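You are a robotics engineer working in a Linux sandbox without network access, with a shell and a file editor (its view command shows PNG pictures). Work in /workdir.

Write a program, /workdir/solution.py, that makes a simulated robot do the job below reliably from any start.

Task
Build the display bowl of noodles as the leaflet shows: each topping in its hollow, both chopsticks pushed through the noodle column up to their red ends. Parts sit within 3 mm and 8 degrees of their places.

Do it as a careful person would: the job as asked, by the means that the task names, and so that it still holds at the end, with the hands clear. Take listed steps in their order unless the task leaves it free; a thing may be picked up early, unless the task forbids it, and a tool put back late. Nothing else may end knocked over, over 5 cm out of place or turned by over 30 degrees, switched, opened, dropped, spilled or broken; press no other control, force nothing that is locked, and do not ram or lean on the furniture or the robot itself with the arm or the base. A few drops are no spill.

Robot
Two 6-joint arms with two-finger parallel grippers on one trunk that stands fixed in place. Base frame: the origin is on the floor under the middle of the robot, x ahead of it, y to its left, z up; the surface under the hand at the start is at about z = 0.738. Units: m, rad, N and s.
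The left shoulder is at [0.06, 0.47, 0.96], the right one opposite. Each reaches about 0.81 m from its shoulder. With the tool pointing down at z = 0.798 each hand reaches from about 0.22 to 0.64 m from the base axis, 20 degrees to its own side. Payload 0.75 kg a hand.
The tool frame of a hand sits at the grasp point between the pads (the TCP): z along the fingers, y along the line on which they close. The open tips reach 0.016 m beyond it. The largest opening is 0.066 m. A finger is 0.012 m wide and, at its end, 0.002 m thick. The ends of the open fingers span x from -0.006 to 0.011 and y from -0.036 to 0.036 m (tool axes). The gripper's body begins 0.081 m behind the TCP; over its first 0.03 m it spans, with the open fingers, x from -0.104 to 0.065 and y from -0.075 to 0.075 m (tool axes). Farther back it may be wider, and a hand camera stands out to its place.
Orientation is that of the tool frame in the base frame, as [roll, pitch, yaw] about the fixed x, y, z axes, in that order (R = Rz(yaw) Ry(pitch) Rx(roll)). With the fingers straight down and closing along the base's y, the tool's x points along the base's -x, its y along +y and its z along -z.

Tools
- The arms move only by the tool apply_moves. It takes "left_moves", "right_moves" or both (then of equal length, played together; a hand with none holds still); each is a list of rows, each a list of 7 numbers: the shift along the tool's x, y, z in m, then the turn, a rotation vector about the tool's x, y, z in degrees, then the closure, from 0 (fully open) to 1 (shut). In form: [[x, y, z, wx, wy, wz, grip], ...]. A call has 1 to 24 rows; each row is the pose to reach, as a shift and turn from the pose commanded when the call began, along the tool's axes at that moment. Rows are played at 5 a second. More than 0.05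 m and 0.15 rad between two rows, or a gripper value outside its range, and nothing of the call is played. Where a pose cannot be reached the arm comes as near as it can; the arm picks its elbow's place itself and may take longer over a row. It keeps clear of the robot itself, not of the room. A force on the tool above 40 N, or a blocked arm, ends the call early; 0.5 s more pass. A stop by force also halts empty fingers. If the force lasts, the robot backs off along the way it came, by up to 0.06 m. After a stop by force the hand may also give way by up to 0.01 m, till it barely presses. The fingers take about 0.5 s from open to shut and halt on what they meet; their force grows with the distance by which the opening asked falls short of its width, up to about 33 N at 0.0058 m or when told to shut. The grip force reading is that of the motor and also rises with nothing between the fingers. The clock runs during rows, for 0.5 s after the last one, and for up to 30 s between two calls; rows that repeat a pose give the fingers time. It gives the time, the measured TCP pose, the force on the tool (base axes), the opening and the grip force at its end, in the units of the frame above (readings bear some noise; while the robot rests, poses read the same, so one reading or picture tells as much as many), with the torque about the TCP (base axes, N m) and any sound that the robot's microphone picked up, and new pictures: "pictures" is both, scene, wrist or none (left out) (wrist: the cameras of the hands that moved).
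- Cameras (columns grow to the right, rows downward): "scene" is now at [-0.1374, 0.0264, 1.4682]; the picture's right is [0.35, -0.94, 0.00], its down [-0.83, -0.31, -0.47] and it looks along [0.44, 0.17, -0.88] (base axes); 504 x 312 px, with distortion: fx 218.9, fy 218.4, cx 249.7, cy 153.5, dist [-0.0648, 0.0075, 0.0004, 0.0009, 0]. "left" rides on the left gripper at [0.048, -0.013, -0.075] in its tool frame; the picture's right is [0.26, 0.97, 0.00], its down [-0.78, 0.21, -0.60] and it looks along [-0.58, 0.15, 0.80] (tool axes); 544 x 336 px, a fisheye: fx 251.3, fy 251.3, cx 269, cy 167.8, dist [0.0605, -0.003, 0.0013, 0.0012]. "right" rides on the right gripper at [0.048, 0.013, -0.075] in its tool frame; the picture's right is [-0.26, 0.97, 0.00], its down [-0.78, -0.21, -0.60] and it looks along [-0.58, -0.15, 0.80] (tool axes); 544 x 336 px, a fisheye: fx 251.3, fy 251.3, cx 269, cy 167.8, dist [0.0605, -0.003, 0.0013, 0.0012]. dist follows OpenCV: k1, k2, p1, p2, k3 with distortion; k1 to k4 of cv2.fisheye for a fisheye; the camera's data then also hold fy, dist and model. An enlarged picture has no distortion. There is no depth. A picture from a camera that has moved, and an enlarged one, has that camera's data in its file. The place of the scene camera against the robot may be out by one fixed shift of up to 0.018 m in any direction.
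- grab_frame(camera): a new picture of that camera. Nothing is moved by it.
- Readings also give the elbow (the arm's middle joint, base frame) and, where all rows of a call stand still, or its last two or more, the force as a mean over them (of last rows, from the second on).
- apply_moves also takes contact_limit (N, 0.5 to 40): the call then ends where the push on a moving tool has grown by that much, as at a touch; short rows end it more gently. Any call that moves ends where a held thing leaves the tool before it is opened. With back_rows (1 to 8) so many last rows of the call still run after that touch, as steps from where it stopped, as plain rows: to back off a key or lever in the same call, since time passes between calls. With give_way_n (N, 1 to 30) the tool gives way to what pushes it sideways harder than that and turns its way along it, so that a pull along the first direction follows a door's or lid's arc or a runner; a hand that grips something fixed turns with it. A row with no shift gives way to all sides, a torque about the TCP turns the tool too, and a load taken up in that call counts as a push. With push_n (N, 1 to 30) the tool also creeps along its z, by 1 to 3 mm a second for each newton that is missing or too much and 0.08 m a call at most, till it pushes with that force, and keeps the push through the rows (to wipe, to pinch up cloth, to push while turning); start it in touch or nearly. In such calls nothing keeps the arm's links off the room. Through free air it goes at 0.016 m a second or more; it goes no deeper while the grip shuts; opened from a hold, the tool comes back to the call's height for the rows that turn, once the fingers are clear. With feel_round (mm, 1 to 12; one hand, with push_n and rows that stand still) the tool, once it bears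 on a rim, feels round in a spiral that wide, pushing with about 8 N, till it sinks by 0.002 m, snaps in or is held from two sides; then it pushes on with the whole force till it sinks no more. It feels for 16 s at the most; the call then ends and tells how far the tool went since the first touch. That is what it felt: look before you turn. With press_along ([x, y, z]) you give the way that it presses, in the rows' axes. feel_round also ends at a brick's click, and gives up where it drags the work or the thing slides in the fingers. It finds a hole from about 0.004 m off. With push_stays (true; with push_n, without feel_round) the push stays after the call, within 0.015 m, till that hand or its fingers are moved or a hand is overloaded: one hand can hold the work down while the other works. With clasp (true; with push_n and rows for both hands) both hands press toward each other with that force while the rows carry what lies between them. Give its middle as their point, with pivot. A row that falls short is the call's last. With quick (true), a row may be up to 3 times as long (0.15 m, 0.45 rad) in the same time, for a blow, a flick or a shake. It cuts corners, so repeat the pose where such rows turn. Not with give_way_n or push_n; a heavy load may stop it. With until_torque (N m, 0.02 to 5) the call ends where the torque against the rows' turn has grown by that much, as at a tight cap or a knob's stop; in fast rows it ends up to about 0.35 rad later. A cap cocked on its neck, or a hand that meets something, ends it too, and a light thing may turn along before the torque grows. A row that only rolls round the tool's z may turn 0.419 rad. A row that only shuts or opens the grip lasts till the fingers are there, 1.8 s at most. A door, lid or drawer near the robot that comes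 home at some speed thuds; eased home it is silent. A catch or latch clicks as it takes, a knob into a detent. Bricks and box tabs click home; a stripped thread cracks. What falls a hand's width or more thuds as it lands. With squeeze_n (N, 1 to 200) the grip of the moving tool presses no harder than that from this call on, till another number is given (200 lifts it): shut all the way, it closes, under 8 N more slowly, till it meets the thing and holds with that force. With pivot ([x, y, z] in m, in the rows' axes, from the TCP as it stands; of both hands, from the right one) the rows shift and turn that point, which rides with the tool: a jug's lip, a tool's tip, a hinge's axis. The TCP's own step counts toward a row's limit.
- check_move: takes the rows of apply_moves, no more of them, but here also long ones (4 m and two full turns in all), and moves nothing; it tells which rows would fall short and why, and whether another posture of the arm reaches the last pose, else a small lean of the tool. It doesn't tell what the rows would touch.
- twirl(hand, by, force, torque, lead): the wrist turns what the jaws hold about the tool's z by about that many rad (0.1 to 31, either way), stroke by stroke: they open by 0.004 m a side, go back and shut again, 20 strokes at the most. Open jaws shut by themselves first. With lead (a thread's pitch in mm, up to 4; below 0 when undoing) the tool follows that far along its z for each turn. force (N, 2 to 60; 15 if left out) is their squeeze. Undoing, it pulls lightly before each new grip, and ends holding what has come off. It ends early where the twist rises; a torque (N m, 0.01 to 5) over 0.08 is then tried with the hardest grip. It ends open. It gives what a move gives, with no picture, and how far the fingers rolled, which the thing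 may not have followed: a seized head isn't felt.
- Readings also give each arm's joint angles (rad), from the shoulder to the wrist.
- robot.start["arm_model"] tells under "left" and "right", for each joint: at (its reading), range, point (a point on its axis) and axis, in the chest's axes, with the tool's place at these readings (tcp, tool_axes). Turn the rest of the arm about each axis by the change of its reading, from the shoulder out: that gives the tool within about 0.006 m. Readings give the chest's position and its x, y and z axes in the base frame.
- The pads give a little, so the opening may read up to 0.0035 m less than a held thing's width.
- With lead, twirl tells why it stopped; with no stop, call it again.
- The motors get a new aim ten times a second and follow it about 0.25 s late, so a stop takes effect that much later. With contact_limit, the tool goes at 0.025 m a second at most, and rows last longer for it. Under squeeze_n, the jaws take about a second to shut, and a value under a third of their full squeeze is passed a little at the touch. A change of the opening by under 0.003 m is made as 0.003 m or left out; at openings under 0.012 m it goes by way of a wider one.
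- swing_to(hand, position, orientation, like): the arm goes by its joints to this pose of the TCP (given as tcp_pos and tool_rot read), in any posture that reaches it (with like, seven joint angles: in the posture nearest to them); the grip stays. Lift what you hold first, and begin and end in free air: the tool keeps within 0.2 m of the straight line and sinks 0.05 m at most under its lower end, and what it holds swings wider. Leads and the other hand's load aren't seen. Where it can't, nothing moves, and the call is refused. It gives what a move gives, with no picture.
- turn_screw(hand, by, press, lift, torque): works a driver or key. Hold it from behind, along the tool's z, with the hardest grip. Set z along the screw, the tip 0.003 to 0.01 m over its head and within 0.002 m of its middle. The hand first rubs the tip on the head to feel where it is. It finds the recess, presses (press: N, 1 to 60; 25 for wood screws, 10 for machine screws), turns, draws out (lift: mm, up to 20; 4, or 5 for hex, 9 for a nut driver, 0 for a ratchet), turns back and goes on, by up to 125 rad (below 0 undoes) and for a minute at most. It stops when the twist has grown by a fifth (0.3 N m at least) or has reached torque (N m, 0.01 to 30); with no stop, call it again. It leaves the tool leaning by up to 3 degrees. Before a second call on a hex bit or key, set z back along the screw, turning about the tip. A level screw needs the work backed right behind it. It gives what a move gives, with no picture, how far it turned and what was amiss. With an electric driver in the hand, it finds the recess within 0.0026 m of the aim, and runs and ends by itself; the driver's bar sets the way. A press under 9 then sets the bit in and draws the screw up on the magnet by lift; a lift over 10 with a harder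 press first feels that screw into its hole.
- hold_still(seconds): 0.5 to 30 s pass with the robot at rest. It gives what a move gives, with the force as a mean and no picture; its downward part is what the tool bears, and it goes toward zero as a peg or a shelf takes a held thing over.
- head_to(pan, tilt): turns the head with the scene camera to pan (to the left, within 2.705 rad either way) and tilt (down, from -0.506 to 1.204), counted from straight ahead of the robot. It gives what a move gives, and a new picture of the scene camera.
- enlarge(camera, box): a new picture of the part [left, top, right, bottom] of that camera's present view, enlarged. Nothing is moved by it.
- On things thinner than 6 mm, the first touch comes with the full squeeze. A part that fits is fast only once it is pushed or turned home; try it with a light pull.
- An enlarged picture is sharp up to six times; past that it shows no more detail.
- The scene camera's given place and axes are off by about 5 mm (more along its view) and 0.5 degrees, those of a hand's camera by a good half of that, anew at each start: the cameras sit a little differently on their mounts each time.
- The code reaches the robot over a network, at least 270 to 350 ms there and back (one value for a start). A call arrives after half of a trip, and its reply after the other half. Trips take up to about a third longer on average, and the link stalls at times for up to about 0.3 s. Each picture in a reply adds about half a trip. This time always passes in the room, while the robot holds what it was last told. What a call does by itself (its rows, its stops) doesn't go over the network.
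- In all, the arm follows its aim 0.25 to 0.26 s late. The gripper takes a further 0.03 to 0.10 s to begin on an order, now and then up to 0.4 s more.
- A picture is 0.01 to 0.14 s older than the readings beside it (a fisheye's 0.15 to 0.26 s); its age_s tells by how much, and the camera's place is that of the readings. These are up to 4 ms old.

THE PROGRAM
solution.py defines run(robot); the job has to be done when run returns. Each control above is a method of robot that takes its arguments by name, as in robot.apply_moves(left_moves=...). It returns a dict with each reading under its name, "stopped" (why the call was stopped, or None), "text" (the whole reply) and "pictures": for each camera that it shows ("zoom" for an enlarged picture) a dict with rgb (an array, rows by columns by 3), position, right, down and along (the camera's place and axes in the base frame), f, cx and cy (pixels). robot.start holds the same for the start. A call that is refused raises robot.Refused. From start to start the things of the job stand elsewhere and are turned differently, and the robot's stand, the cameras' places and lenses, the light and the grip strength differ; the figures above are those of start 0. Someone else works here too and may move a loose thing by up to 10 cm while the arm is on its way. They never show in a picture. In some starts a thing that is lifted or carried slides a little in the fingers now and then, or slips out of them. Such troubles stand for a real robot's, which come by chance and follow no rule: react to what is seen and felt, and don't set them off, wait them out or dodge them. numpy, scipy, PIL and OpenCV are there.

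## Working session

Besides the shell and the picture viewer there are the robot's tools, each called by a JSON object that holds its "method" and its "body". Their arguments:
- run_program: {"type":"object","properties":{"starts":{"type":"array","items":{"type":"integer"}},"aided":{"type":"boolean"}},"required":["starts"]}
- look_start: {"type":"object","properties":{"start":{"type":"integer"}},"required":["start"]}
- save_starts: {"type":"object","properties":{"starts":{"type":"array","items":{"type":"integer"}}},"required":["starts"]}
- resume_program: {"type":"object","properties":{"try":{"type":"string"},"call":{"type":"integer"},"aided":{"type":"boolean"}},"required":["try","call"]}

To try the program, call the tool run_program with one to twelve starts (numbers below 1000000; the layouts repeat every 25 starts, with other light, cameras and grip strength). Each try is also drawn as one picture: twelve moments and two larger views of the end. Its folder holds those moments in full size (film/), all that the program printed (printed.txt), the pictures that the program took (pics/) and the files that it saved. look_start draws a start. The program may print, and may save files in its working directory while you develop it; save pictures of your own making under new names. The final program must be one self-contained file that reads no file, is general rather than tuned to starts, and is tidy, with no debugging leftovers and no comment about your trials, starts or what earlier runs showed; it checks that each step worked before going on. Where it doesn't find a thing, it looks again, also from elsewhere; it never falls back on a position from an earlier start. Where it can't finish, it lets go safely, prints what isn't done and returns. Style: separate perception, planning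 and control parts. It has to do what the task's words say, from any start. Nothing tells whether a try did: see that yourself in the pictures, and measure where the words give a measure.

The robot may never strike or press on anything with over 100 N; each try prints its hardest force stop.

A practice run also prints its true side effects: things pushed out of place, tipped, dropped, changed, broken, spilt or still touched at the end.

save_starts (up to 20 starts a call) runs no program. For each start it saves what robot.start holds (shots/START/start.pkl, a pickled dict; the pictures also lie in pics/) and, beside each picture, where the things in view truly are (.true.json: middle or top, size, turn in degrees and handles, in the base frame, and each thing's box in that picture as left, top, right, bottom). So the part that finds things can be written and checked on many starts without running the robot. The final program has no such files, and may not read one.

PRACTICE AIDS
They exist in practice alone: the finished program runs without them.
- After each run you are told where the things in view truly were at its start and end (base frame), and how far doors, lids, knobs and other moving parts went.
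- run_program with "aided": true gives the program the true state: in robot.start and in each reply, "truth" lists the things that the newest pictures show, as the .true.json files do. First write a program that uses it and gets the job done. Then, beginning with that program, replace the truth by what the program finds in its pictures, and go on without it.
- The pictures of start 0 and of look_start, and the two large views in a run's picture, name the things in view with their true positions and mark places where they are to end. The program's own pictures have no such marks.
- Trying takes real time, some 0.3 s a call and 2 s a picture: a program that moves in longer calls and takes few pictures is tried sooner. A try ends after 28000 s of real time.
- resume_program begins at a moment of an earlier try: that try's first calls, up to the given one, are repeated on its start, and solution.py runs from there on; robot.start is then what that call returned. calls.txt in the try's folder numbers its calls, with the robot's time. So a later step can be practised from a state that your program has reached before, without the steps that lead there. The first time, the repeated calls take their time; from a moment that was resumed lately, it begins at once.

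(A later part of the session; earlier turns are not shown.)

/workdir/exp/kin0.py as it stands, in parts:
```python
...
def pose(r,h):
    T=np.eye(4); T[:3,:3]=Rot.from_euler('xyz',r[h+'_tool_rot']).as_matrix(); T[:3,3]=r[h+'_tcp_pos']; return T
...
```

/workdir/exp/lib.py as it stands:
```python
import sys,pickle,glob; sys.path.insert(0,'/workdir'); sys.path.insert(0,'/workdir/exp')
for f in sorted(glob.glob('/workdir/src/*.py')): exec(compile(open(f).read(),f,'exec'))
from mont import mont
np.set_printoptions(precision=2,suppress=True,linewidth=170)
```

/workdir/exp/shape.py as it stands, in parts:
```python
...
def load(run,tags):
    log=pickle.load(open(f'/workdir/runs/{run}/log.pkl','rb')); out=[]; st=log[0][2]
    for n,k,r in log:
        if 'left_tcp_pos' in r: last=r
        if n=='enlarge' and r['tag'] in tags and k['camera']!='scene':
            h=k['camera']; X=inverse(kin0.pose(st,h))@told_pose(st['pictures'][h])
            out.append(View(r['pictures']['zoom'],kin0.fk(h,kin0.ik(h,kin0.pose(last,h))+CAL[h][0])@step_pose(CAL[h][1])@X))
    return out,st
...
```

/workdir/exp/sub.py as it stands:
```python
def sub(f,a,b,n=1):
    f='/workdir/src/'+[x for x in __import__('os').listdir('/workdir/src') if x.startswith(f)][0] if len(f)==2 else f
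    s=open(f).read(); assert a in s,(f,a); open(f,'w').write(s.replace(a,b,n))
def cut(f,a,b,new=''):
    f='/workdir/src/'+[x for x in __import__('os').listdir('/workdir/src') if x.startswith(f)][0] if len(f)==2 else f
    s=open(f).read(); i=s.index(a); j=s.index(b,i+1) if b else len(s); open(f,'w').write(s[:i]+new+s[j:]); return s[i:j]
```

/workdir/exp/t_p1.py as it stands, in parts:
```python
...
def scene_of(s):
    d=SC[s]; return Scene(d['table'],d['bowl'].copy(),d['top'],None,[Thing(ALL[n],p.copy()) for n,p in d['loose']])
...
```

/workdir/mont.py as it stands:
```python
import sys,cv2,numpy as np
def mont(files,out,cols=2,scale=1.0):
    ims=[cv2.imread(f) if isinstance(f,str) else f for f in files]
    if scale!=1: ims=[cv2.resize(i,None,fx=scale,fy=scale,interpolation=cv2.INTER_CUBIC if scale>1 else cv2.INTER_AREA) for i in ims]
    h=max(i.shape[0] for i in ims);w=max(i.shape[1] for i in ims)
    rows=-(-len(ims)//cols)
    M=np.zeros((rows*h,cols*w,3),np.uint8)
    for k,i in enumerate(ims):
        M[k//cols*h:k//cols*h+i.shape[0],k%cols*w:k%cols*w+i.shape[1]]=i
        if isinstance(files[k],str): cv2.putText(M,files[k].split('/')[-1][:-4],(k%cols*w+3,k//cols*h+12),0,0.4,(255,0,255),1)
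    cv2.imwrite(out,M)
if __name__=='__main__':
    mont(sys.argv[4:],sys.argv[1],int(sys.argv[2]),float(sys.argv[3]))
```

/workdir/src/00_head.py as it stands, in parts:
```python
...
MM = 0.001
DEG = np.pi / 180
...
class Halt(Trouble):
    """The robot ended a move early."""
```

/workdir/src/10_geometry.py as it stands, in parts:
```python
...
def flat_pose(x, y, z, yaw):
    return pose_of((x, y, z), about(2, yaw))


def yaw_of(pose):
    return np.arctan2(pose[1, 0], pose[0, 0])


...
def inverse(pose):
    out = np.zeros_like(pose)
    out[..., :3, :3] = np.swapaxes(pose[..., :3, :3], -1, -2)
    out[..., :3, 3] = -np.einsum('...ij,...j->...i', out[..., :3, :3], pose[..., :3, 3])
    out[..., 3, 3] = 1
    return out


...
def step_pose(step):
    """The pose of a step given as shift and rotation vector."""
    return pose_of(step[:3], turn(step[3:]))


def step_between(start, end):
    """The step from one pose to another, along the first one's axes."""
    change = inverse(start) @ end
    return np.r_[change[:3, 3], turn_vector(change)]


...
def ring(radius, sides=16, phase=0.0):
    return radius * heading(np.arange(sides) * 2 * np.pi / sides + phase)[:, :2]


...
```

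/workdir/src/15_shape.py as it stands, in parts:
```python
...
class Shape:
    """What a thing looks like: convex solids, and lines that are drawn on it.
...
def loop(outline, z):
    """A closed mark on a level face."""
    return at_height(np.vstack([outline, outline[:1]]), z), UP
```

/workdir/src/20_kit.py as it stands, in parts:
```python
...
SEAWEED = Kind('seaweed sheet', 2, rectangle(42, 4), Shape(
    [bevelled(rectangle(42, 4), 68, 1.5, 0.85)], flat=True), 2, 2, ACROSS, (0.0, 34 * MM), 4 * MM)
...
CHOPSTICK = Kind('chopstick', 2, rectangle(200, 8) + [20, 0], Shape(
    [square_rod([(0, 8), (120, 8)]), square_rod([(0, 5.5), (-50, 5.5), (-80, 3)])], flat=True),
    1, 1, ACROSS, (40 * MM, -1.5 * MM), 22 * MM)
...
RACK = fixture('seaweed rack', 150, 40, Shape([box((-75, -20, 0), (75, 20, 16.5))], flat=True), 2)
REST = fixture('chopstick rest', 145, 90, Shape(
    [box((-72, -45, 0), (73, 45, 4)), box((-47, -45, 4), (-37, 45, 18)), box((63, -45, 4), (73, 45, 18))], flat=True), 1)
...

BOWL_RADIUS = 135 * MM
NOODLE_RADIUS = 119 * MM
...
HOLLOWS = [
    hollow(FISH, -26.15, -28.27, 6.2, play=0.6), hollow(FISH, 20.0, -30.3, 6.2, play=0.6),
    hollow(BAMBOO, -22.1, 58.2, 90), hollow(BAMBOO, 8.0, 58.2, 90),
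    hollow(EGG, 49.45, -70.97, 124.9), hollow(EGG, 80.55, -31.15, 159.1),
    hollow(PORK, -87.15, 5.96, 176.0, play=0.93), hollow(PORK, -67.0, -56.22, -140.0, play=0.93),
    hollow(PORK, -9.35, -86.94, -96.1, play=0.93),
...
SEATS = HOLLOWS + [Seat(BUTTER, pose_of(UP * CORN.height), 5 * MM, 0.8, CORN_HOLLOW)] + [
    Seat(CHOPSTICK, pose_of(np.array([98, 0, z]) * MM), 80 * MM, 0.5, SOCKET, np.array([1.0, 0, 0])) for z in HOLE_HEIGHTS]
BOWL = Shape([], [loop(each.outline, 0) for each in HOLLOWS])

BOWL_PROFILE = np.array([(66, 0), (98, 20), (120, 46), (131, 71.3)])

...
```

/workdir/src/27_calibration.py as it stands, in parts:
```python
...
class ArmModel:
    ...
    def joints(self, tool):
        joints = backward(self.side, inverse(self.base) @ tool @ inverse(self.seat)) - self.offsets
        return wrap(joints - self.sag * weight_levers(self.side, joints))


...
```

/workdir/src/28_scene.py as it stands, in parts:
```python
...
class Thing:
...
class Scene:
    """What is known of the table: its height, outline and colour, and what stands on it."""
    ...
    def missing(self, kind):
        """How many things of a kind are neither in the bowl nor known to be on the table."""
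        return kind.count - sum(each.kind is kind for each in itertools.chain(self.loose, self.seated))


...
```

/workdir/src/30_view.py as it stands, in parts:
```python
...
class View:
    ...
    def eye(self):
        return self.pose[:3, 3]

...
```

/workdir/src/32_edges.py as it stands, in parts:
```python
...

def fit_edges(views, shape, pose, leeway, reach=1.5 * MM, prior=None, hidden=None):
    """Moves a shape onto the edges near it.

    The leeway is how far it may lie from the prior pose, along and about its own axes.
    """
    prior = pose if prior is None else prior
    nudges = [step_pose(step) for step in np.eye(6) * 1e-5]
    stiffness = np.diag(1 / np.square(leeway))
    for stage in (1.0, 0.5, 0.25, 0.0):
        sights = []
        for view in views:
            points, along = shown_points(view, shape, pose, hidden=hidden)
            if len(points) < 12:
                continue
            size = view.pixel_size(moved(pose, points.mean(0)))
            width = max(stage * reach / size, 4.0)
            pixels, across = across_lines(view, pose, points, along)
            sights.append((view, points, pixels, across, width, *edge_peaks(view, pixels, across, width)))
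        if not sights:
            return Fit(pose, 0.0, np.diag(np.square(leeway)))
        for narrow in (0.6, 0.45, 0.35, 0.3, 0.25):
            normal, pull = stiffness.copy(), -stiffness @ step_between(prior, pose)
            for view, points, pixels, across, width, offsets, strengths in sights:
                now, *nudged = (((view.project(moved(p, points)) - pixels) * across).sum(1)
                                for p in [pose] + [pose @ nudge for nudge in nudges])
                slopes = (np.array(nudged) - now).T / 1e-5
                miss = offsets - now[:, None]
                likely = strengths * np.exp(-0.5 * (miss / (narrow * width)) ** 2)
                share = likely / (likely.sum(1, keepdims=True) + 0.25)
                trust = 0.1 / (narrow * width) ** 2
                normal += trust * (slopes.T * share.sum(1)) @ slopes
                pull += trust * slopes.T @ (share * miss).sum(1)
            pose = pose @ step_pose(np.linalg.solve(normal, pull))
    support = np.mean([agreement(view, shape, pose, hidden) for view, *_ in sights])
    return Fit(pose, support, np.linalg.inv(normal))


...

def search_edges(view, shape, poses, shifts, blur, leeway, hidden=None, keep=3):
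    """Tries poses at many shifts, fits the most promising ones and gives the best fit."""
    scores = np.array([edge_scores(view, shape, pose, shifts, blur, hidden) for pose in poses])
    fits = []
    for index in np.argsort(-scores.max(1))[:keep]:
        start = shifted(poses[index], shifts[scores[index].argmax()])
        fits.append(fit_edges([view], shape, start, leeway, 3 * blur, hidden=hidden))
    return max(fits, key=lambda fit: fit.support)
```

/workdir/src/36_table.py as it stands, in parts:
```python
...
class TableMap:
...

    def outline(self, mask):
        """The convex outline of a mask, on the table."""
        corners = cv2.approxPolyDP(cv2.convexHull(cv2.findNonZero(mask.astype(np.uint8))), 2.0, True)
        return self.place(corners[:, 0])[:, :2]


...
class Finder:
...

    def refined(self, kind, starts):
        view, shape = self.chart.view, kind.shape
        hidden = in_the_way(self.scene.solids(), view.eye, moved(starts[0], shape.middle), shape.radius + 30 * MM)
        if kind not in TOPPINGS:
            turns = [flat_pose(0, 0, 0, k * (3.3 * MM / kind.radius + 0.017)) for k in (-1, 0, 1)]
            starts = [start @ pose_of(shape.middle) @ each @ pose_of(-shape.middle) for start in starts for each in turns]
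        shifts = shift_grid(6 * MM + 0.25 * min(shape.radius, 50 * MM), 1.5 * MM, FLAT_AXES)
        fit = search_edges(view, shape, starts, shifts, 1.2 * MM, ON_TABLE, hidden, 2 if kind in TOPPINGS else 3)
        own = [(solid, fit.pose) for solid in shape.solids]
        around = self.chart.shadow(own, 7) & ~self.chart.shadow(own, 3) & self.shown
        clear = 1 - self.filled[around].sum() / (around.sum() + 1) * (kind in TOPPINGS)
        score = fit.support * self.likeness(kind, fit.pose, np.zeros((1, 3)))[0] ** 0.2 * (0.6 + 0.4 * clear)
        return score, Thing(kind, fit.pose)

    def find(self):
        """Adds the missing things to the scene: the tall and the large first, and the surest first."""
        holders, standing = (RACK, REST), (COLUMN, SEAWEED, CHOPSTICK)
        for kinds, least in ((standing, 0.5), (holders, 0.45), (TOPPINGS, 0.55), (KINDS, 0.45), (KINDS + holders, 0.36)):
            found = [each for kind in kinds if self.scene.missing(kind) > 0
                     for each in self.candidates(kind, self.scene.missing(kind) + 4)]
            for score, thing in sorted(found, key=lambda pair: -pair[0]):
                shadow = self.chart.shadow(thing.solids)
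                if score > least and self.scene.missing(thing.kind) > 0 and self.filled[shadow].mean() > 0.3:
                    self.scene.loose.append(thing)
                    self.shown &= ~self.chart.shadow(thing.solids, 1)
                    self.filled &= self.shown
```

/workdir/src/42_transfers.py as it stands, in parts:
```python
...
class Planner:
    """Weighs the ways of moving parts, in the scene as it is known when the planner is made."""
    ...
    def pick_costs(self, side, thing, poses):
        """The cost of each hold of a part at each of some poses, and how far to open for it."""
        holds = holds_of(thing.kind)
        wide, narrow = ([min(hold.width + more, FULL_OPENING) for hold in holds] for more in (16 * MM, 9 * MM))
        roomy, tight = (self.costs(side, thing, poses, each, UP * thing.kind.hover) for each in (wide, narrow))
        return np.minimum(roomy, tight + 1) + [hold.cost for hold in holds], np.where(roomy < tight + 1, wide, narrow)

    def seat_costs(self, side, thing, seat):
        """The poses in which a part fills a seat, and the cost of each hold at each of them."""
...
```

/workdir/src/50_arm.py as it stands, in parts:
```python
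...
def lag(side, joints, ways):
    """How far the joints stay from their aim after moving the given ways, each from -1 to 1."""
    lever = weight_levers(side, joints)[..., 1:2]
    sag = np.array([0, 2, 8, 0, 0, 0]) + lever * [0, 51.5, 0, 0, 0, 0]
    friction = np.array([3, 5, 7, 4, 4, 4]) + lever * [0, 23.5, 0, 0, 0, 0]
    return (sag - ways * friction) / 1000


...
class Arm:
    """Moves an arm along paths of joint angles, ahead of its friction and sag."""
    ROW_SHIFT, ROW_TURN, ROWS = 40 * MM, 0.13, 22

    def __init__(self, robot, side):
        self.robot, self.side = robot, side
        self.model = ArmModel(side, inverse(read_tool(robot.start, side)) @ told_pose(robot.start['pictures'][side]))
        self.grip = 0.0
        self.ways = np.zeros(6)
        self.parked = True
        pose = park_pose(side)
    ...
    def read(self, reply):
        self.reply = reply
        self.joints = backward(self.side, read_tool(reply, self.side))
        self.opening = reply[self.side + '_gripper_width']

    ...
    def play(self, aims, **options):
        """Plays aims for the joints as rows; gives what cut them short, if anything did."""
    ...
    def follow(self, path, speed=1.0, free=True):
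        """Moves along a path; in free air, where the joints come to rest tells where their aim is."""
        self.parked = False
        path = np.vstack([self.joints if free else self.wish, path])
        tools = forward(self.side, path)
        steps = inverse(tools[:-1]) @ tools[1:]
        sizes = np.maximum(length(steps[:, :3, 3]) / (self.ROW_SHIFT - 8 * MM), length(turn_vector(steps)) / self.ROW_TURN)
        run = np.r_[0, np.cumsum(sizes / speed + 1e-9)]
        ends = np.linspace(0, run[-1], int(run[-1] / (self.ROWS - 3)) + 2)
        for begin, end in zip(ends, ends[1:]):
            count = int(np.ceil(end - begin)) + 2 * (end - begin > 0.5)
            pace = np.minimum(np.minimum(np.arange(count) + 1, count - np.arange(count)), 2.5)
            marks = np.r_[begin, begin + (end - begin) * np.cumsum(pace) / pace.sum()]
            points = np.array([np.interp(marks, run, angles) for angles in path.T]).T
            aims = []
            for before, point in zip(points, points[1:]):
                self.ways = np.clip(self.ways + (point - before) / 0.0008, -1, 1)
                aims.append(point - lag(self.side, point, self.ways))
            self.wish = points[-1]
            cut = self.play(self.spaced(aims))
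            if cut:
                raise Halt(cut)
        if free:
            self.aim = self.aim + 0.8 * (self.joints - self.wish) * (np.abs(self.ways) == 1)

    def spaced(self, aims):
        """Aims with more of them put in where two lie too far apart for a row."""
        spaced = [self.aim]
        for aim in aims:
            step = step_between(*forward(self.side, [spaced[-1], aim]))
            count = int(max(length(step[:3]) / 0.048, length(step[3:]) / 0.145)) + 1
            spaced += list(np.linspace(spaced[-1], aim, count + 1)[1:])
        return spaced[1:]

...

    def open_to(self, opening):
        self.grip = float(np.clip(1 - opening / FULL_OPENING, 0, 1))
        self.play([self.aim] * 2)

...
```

View /tmp/a.png

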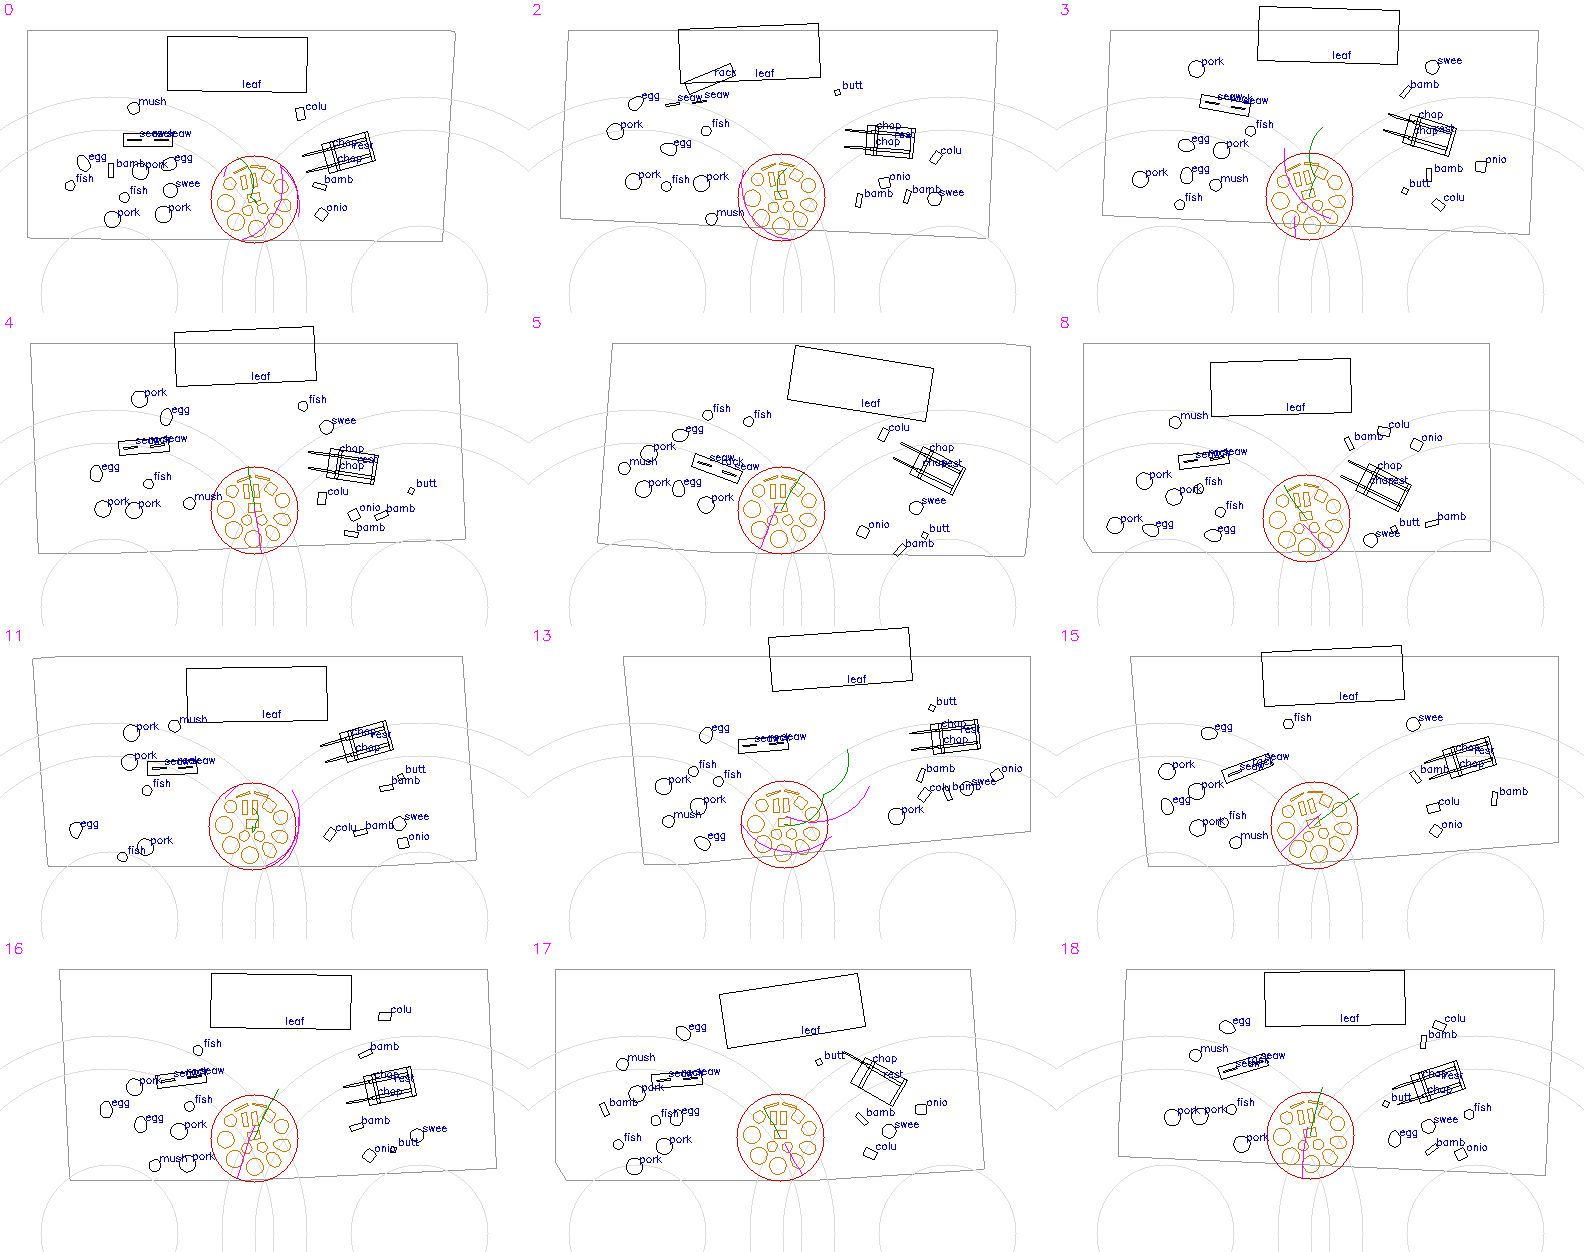

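```bash
cd /workdir && cat > /tmp/b.py <<'EOF'
exec(open('/workdir/exp/t_p1.py').read().split("if __name__")[0]); import json
np.set_printoptions(precision=1)
for s in (2,3,13):
    sc=scene_of(s); sc.bowl=flat_pose(.35,.03,sc.bowl[2,3],-82*DEG); P=Planner(sc,models)
    for th in sc.loose:
        if th.kind is SEAWEED: print(s,th.pose[:2,3]*1e3,round(yaw_of(th.pose)/DEG),P.pick_costs('left',th,[th.pose])[0][0]); t=th
for seat in SEATS:
    if seat.kind is SEAWEED: print(P.seat_costs('left',t,seat)[1].min(0))
for s in range(20):
    o={}
    for f in glob.glob(f'shots/{s}/pics/*.true.json'):
        for x in json.load(open(f))['things']:
            if 'seaweed sh' in x['name']: o[tuple(x['centre'][:2])]=x['yaw']
    sc=Scene(.738,flat_pose(.35,.03,.81,0)); P=Planner(sc,models)
    print(s,[(k,y,round(float(P.pick_costs('left',Thing(SEAWEED,None),[flat_pose(*k,.742,y*DEG)])[0].min()),1)) for k,y in o.items()])
print(st['arm_model']['left'])
EOF
python3 /tmp/b.py
```

```text
2 [642.9 282.6] 98 [inf inf inf inf inf inf inf 0.8 0.7 1.6 inf inf inf 2.2 1.3 inf inf inf inf inf inf inf]
2 [634.5 362.3] 99 [inf inf inf inf inf 0.4 0.1 0.3 0.6 1.1 1.9 3.6 2.6 1.6 0.9 0.3 0.4 inf inf inf inf inf]
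3 [624.7 249.7] 82 [inf inf inf inf inf inf inf 2.7 2.8 inf inf inf inf 4.3 3.2 inf inf inf inf inf inf inf]
3 [639.1 328.5] 82 [inf inf inf inf inf 3.  2.2 2.5 inf inf inf inf inf inf 3.1 2.4 3.  inf inf inf inf inf]
13 [594.7  48.9] 94 [inf inf inf inf inf inf inf inf inf inf inf inf inf inf inf inf inf inf inf inf inf inf]
13 [588.8 128.9] 94 [inf inf inf inf inf inf inf 1.3 0.6 1.1 1.8 3.7 2.6 1.6 1.9 inf inf inf inf inf inf inf]
[5.9 3.9 2.4 1.3 0.6 inf 0.3 0.4 0.9 1.7 3.3 5.9 3.9 2.4 1.3 0.6 inf 0.3 0.4 0.9 1.7 3.3]
[6.9 4.2 2.4 1.2 0.4 0.  0.1 0.4 0.9 2.1 4.2 6.9 4.2 2.4 1.2 0.4 0.  0.1 0.4 0.9 2.1 4.2]
0 [((0.524, 0.312), -90.0, 0.0), ((0.524, 0.392), -90.0, 0.0)]
1 [((0.531, 0.296), -101.0, 0.0), ((0.547, 0.375), -101.0, 0.0)]
2 [((0.642, 0.284), -83.0, 0.7), ((0.633, 0.363), -83.0, 0.1)]
3 [((0.621, 0.249), -100.0, 2.4), ((0.635, 0.328), -100.0, 1.5)]
4 [((0.547, 0.324), -85.0, 0.0), ((0.54, 0.404), -85.0, 0.0)]
5 [((0.464, 0.191), -110.0, 0.0), ((0.492, 0.266), -110.0, 0.0)]
6 [((0.641, 0.291), -71.0, 0.3), ((0.615, 0.367), -71.0, 0.0)]
7 [((0.485, 0.296), -87.0, 0.0), ((0.481, 0.376), -87.0, 0.0)]
8 [((0.51, 0.312), -84.0, 0.0), ((0.502, 0.392), -84.0, 0.0)]
9 [((0.494, 0.204), -78.0, 0.0), ((0.478, 0.282), -78.0, 0.0)]
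10 [((0.628, 0.308), -103.0, 1.3), ((0.645, 0.386), -103.0, 1.1)]
11 [((0.521, 0.238), -88.0, 0.0), ((0.519, 0.318), -88.0, 0.0)]
12 [((0.498, 0.227), -112.0, 0.0), ((0.528, 0.301), -112.0, 0.0)]
13 [((0.592, 0.048), -86.0, inf), ((0.586, 0.127), -86.0, 0.6)]
14 [((0.604, 0.244), -93.0, 0.2), ((0.608, 0.324), -93.0, 0.0)]
15 [((0.532, 0.184), -69.0, 0.0), ((0.504, 0.259), -69.0, 0.0)]
16 [((0.531, 0.212), -83.0, 0.0), ((0.521, 0.291), -83.0, 0.0)]
17 [((0.529, 0.309), -86.0, 0.0), ((0.523, 0.388), -86.0, 0.0)]
18 [((0.577, 0.195), -74.0, 0.1), ((0.555, 0.272), -74.0, 0.0)]
19 [((0.477, 0.403), -97.0, 0.0), ((0.486, 0.483), -97.0, 0.0)]
{'at': [0.86027, 0.00314, 0.0, 1.42454, -0.00087, 1.72927, 0.85835], 'range': [[-3.05433, 3.05433], [-1.81514, 1.22173], [0.0, 0.0], [0.03491, 3.10669], [-3.05433, 3.05433], [-1.8326, 2.19911], [-3.05433, 3.05433]], 'point': [[0.06, 0.47, -0.048], [0.06, 0.47, 0.0], [0.06, 0.47, 0.0], [0.0994, 0.4241, 0.2998], [0.2286, 0.2741, 0.3283], [0.2931, 0.1991, 0.3426], [0.2921, 0.2003, 0.2379]], 'axis': [[0.0, 0.0, -1.0], [0.758, 0.6522, 0.0], [0.0, 0.0, 0.0], [0.758, 0.6522, 0.0], [-0.6455, 0.7503, -0.1427], [0.758, 0.6523, 0.0009], [0.0093, -0.0123, 0.9999]], 'slides': [False, False, False, False, False, False, False], 'tcp': [0.2913, 0.2015, 0.1429], 'tool_axes': [[-1.0, 0.001, 0.0085], [0.0011, 0.9999, 0.0122], [-0.0085, 0.0123, -0.9999]]}
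```

```bash
cd /workdir && python3 - <<'EOF'
exec(open('/workdir/exp/sub.py').read())
# edges: pivot
sub('32','''def fit_edges(views, shape, pose, leeway, reach=1.5 * MM, prior=None, hidden=None):
    """Moves a shape onto the edges near it.

    The leeway is how far it may lie from the prior pose, along and about its own axes.
    """
    prior = pose if prior is None else prior
    nudges = [step_pose(step) for step in np.eye(6) * 1e-5]
''','''def fit_edges(views, shape, pose, leeway, reach=1.5 * MM, hidden=None, pivot=np.eye(4)):
    """Moves a shape onto the edges near it.

    The leeway is how far it may move, along and about the axes of a pivot in its own frame.
    """
    def stepped(step):
        return pivot @ step_pose(step) @ inverse(pivot)

    prior, nudges = pose, [stepped(step) for step in np.eye(6) * 1e-5]
''')
sub('32','-stiffness @ step_between(prior, pose)','-stiffness @ step_between(prior @ pivot, pose @ pivot)')
sub('32','pose = pose @ step_pose(np.linalg.solve(normal, pull))','pose = pose @ stepped(np.linalg.solve(normal, pull))')
sub('32','hidden=None, keep=3):','hidden=None, keep=3, pivot=np.eye(4)):')
sub('32','3 * blur, hidden=hidden))','3 * blur, hidden, pivot))')
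# kit
sub('20','''BOWL_RADIUS = 135''','''HOLDERS = {RACK: (SEAWEED, [flat_pose(x * MM, 0, SEAWEED.rest, 0) for x in (-40, 40)]),
           REST: (CHOPSTICK, [flat_pose(-57 * MM, y * MM, CHOPSTICK.rest, 0) for y in (-25, 25)])}

BOWL_RADIUS = 135''')
sub('20','''BOWL_PROFILE =''','''RIM = Shape([], [loop(ring(radius, 48), z) for radius, z in ((135, 13.7), (120, 0))])
BOWL_PROFILE =''')
sub('20',"for each in HOLLOWS])\n\nRIM","for each in HOLLOWS])\nRIM")
# arm
cut('50','''            points = np.array([np.interp''','''        if free:
            self.aim''','''            self.trace(np.array([np.interp(marks, run, angles) for angles in path.T]).T)
''')
sub('50','''    def spaced(self''','''    def trace(self, points):
        """Moves from the first of some joint angles through the others, one to a row."""
        aims = []
        for before, point in zip(points, points[1:]):
            self.ways = np.clip(self.ways + (point - before) / 0.0008, -1, 1)
            aims.append(point - lag(self.side, point, self.ways))
        self.wish = points[-1]
        aims = self.spaced(aims)
        for first in range(0, len(aims), self.ROWS):
            cut = self.play(aims[first:first + self.ROWS])
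            if cut:
                raise Halt(cut)

    def spaced(self''')
sub('50','0.13, 22','0.13, 24'); sub('50','(self.ROWS - 3)','(self.ROWS - 5)')
sub('50','''    def open_to(''','''    def press(self, goals):
        """Aims the tool at goals, one to a row, while it may touch something."""
        self.trace(np.vstack([self.wish, self.model.joints(np.array(goals))]))

    def relax(self):
        """Takes the aim back to where the joints are."""
        self.wish, self.ways = self.joints, np.zeros(6)
        self.play(self.spaced([self.wish - lag(self.side, self.wish, self.ways)]))

    def open_to(''')
# finder: holders and contents hint at each other
sub('36','''    def refined(self, kind, starts):''','''    def hinted(self, kind):
        """Fits where a holder has to stand for what it holds, or the other way round."""
        poses = []
        for (holder, (held, slots)), thing in itertools.product(HOLDERS.items(), self.scene.loose):
            if (kind, thing.kind) in ((holder, held), (held, holder)):
                poses += [thing.pose @ (slot if kind is held else inverse(slot)) for slot in slots]
        return [self.refined(kind, [pose]) for pose in poses]

    def refined(self, kind, starts):''')
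sub('36','''            for score, thing in sorted(''','''            found += [(1.3 * score, thing) for kind in kinds if self.scene.missing(kind) > 0
                      for score, thing in self.hinted(kind)]
            for score, thing in sorted(''')
sub('36','''    def outline(self, mask):''','''    def shows_gone(self, thing):
        """Whether bare table shows where a thing is thought to be."""
        shadow = self.shadow(thing.solids)
        return self.bare[shadow].sum() > 0.3 * shadow.sum()

    def outline(self, mask):''')
EOF
python3 mont.py /tmp/a.png 4 0.7 $(ls runs/012_start17/v*.jpg | tail -12 | grep -v bowl) $(ls runs/012_start15/v*.jpg | tail -12| grep stand); grep -n "standing sweet\|sweetcorn" runs/012_start1[57]/printed.txt | cut -c1-200
```

```text
runs/012_start15/printed.txt:206:sweetcorn right 0.6901802876947496
runs/012_start15/printed.txt:208:   [176] standing sweetcorn 0.93 [-1.16 -0.17  0.28 -0.04 -0.01 -0.47]
runs/012_start15/printed.txt:244:   [204] standing sweetcorn 0.91 [ 2.49  1.57  0.09 -0.06 -0.04 22.6 ]
runs/012_start15/printed.txt:245:[('plastic sweetcorn heap', [0.481, -0.202, 0.817], 0)]
runs/012_start17/printed.txt:205:sweetcorn right 1.2005897095424267
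runs/012_start17/printed.txt:208:   [169] standing sweetcorn 0.95 [-1.73  1.85  1.21  0.   -0.02  1.72]
runs/012_start17/printed.txt:241:   [192] standing sweetcorn 0.88 [-0.4   1.08  0.37  0.04 -0.1   0.34]
runs/012_start17/printed.txt:242:[('plastic sweetcorn heap', [0.468, 0.003, 0.813], 0)]
```

View /tmp/a.png

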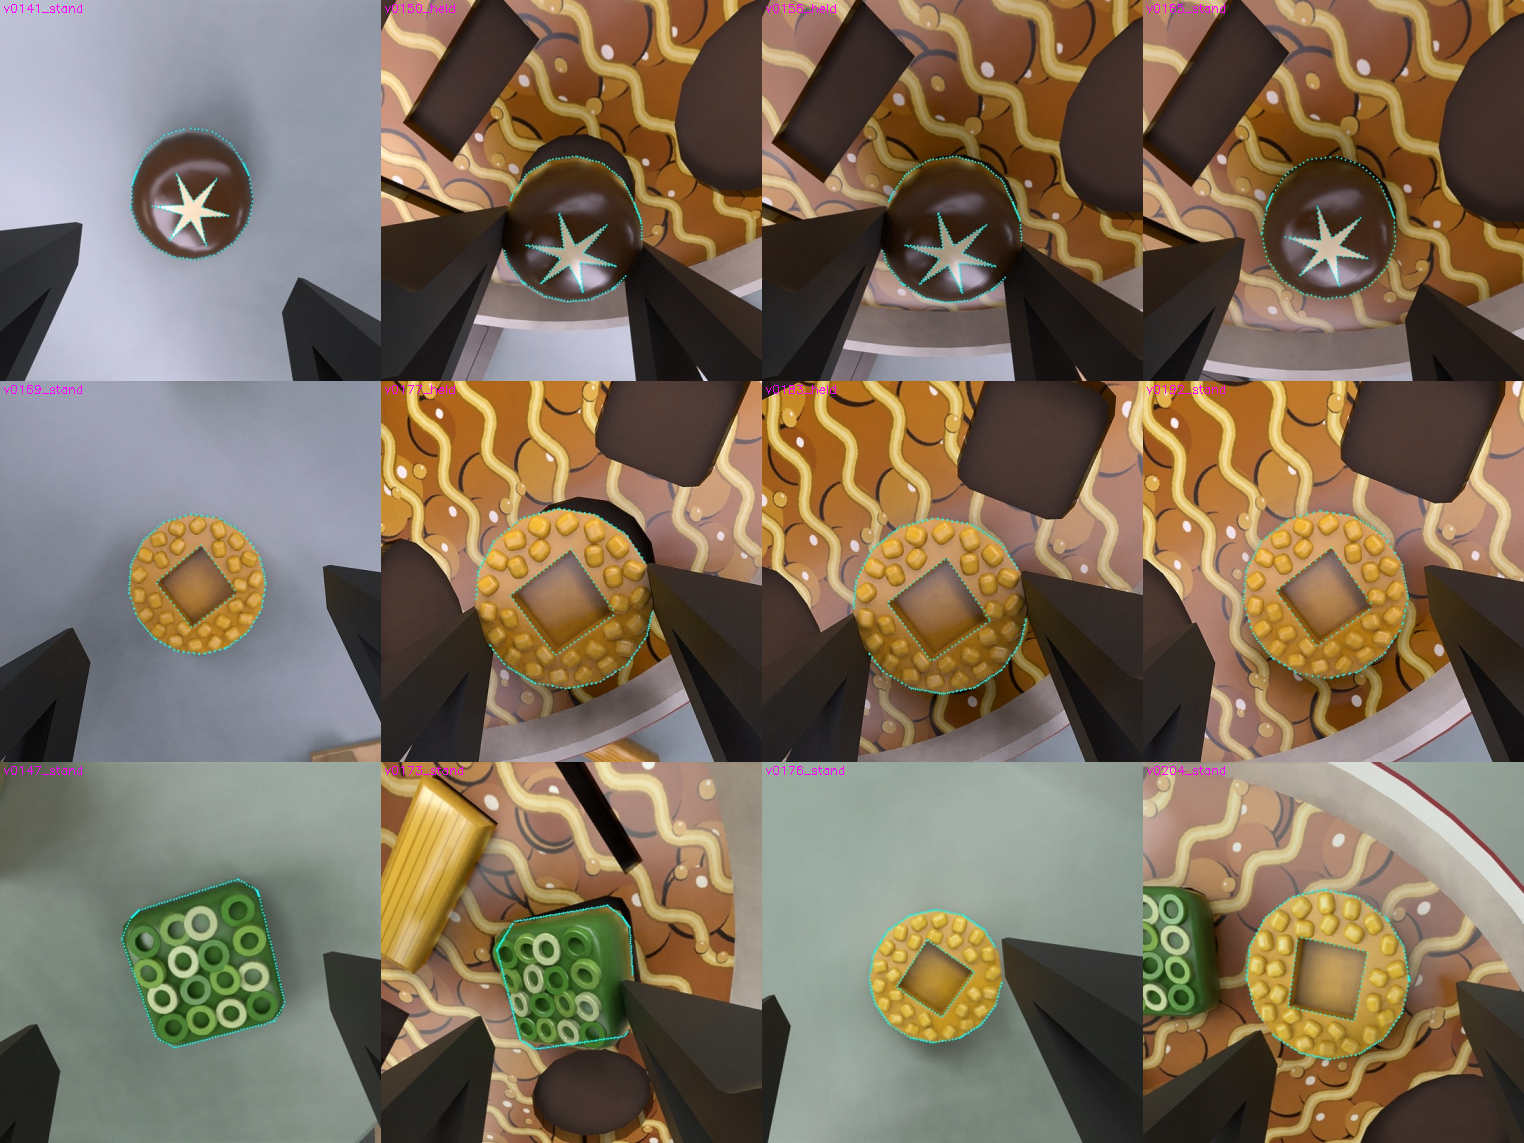

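```bash
cd /workdir && sed -n 206,245p runs/012_start15/printed.txt | grep -v follow | cut -c1-220; python3 mont.py /tmp/a.png 4 0.6 $(ls runs/012_start15/v*.jpg | tail -7 | grep -v bowl| tail -4)
```

```text
sweetcorn right 0.6901802876947496
   [176] standing sweetcorn 0.93 [-1.16 -0.17  0.28 -0.04 -0.01 -0.47]
      settle True 178 [-0.17 -0.35 -2.31] [ 0.05 -0.08 -0.19]
      settle False 183 [-0.85 -0.82  0.25] [-0.16  0.29 -0.03]
width 0.0403
   [188] held 0.88 [ 0.68  0.63  0.72  1.5  -1.58 -0.04] sd [0.12 0.19 0.18 0.98 0.56 0.62]
   [188] bowl (70, array([ 2.67,  0.11,  0.23, -0.01, -0.09,  0.28]))
      settle False 193 [1.17 0.03 0.93] [ 0.1  -0.35  0.2 ]
-- snap 193 t=385.3
   [194] held 0.88 [-0.15 -0.16 -0.18 -0.95  0.52  0.14] sd [0.23 0.2  0.24 1.03 0.96 0.64]
   [194] bowl (60, array([ 2.14,  0.23, -0.35, -0.18, -0.4 ,  0.2 ]))
seen [ 0.35  0.81  9.88 -0.33  0.72  0.37]
      settle False 198 [-0.4  -0.53  1.11] [ 0.51  0.74 -0.25]
before [ 0.34 -0.58 10.11 -0.49  0.75 -0.24] [3.8, 1.6, -5.5]
down [-0.17  2.16  5.56  0.54 -0.01 -0.09] [-0.9, -0.4, 12.0]
down [-0.33  3.27  5.33  0.77 -0.02  0.02] [-2.7, -2.1, 14.3]
feel [ 0.4   4.9  -0.08  2.16 -0.    3.15] None ['stopped', 'text', 'time', 'the right tool went since the first touch', 'truth', 'pictures'] 411.6
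   [204] standing sweetcorn 0.91 [ 2.49  1.57  0.09 -0.06 -0.04 22.6 ]
[('plastic sweetcorn heap', [0.481, -0.202, 0.817], 0)]
```

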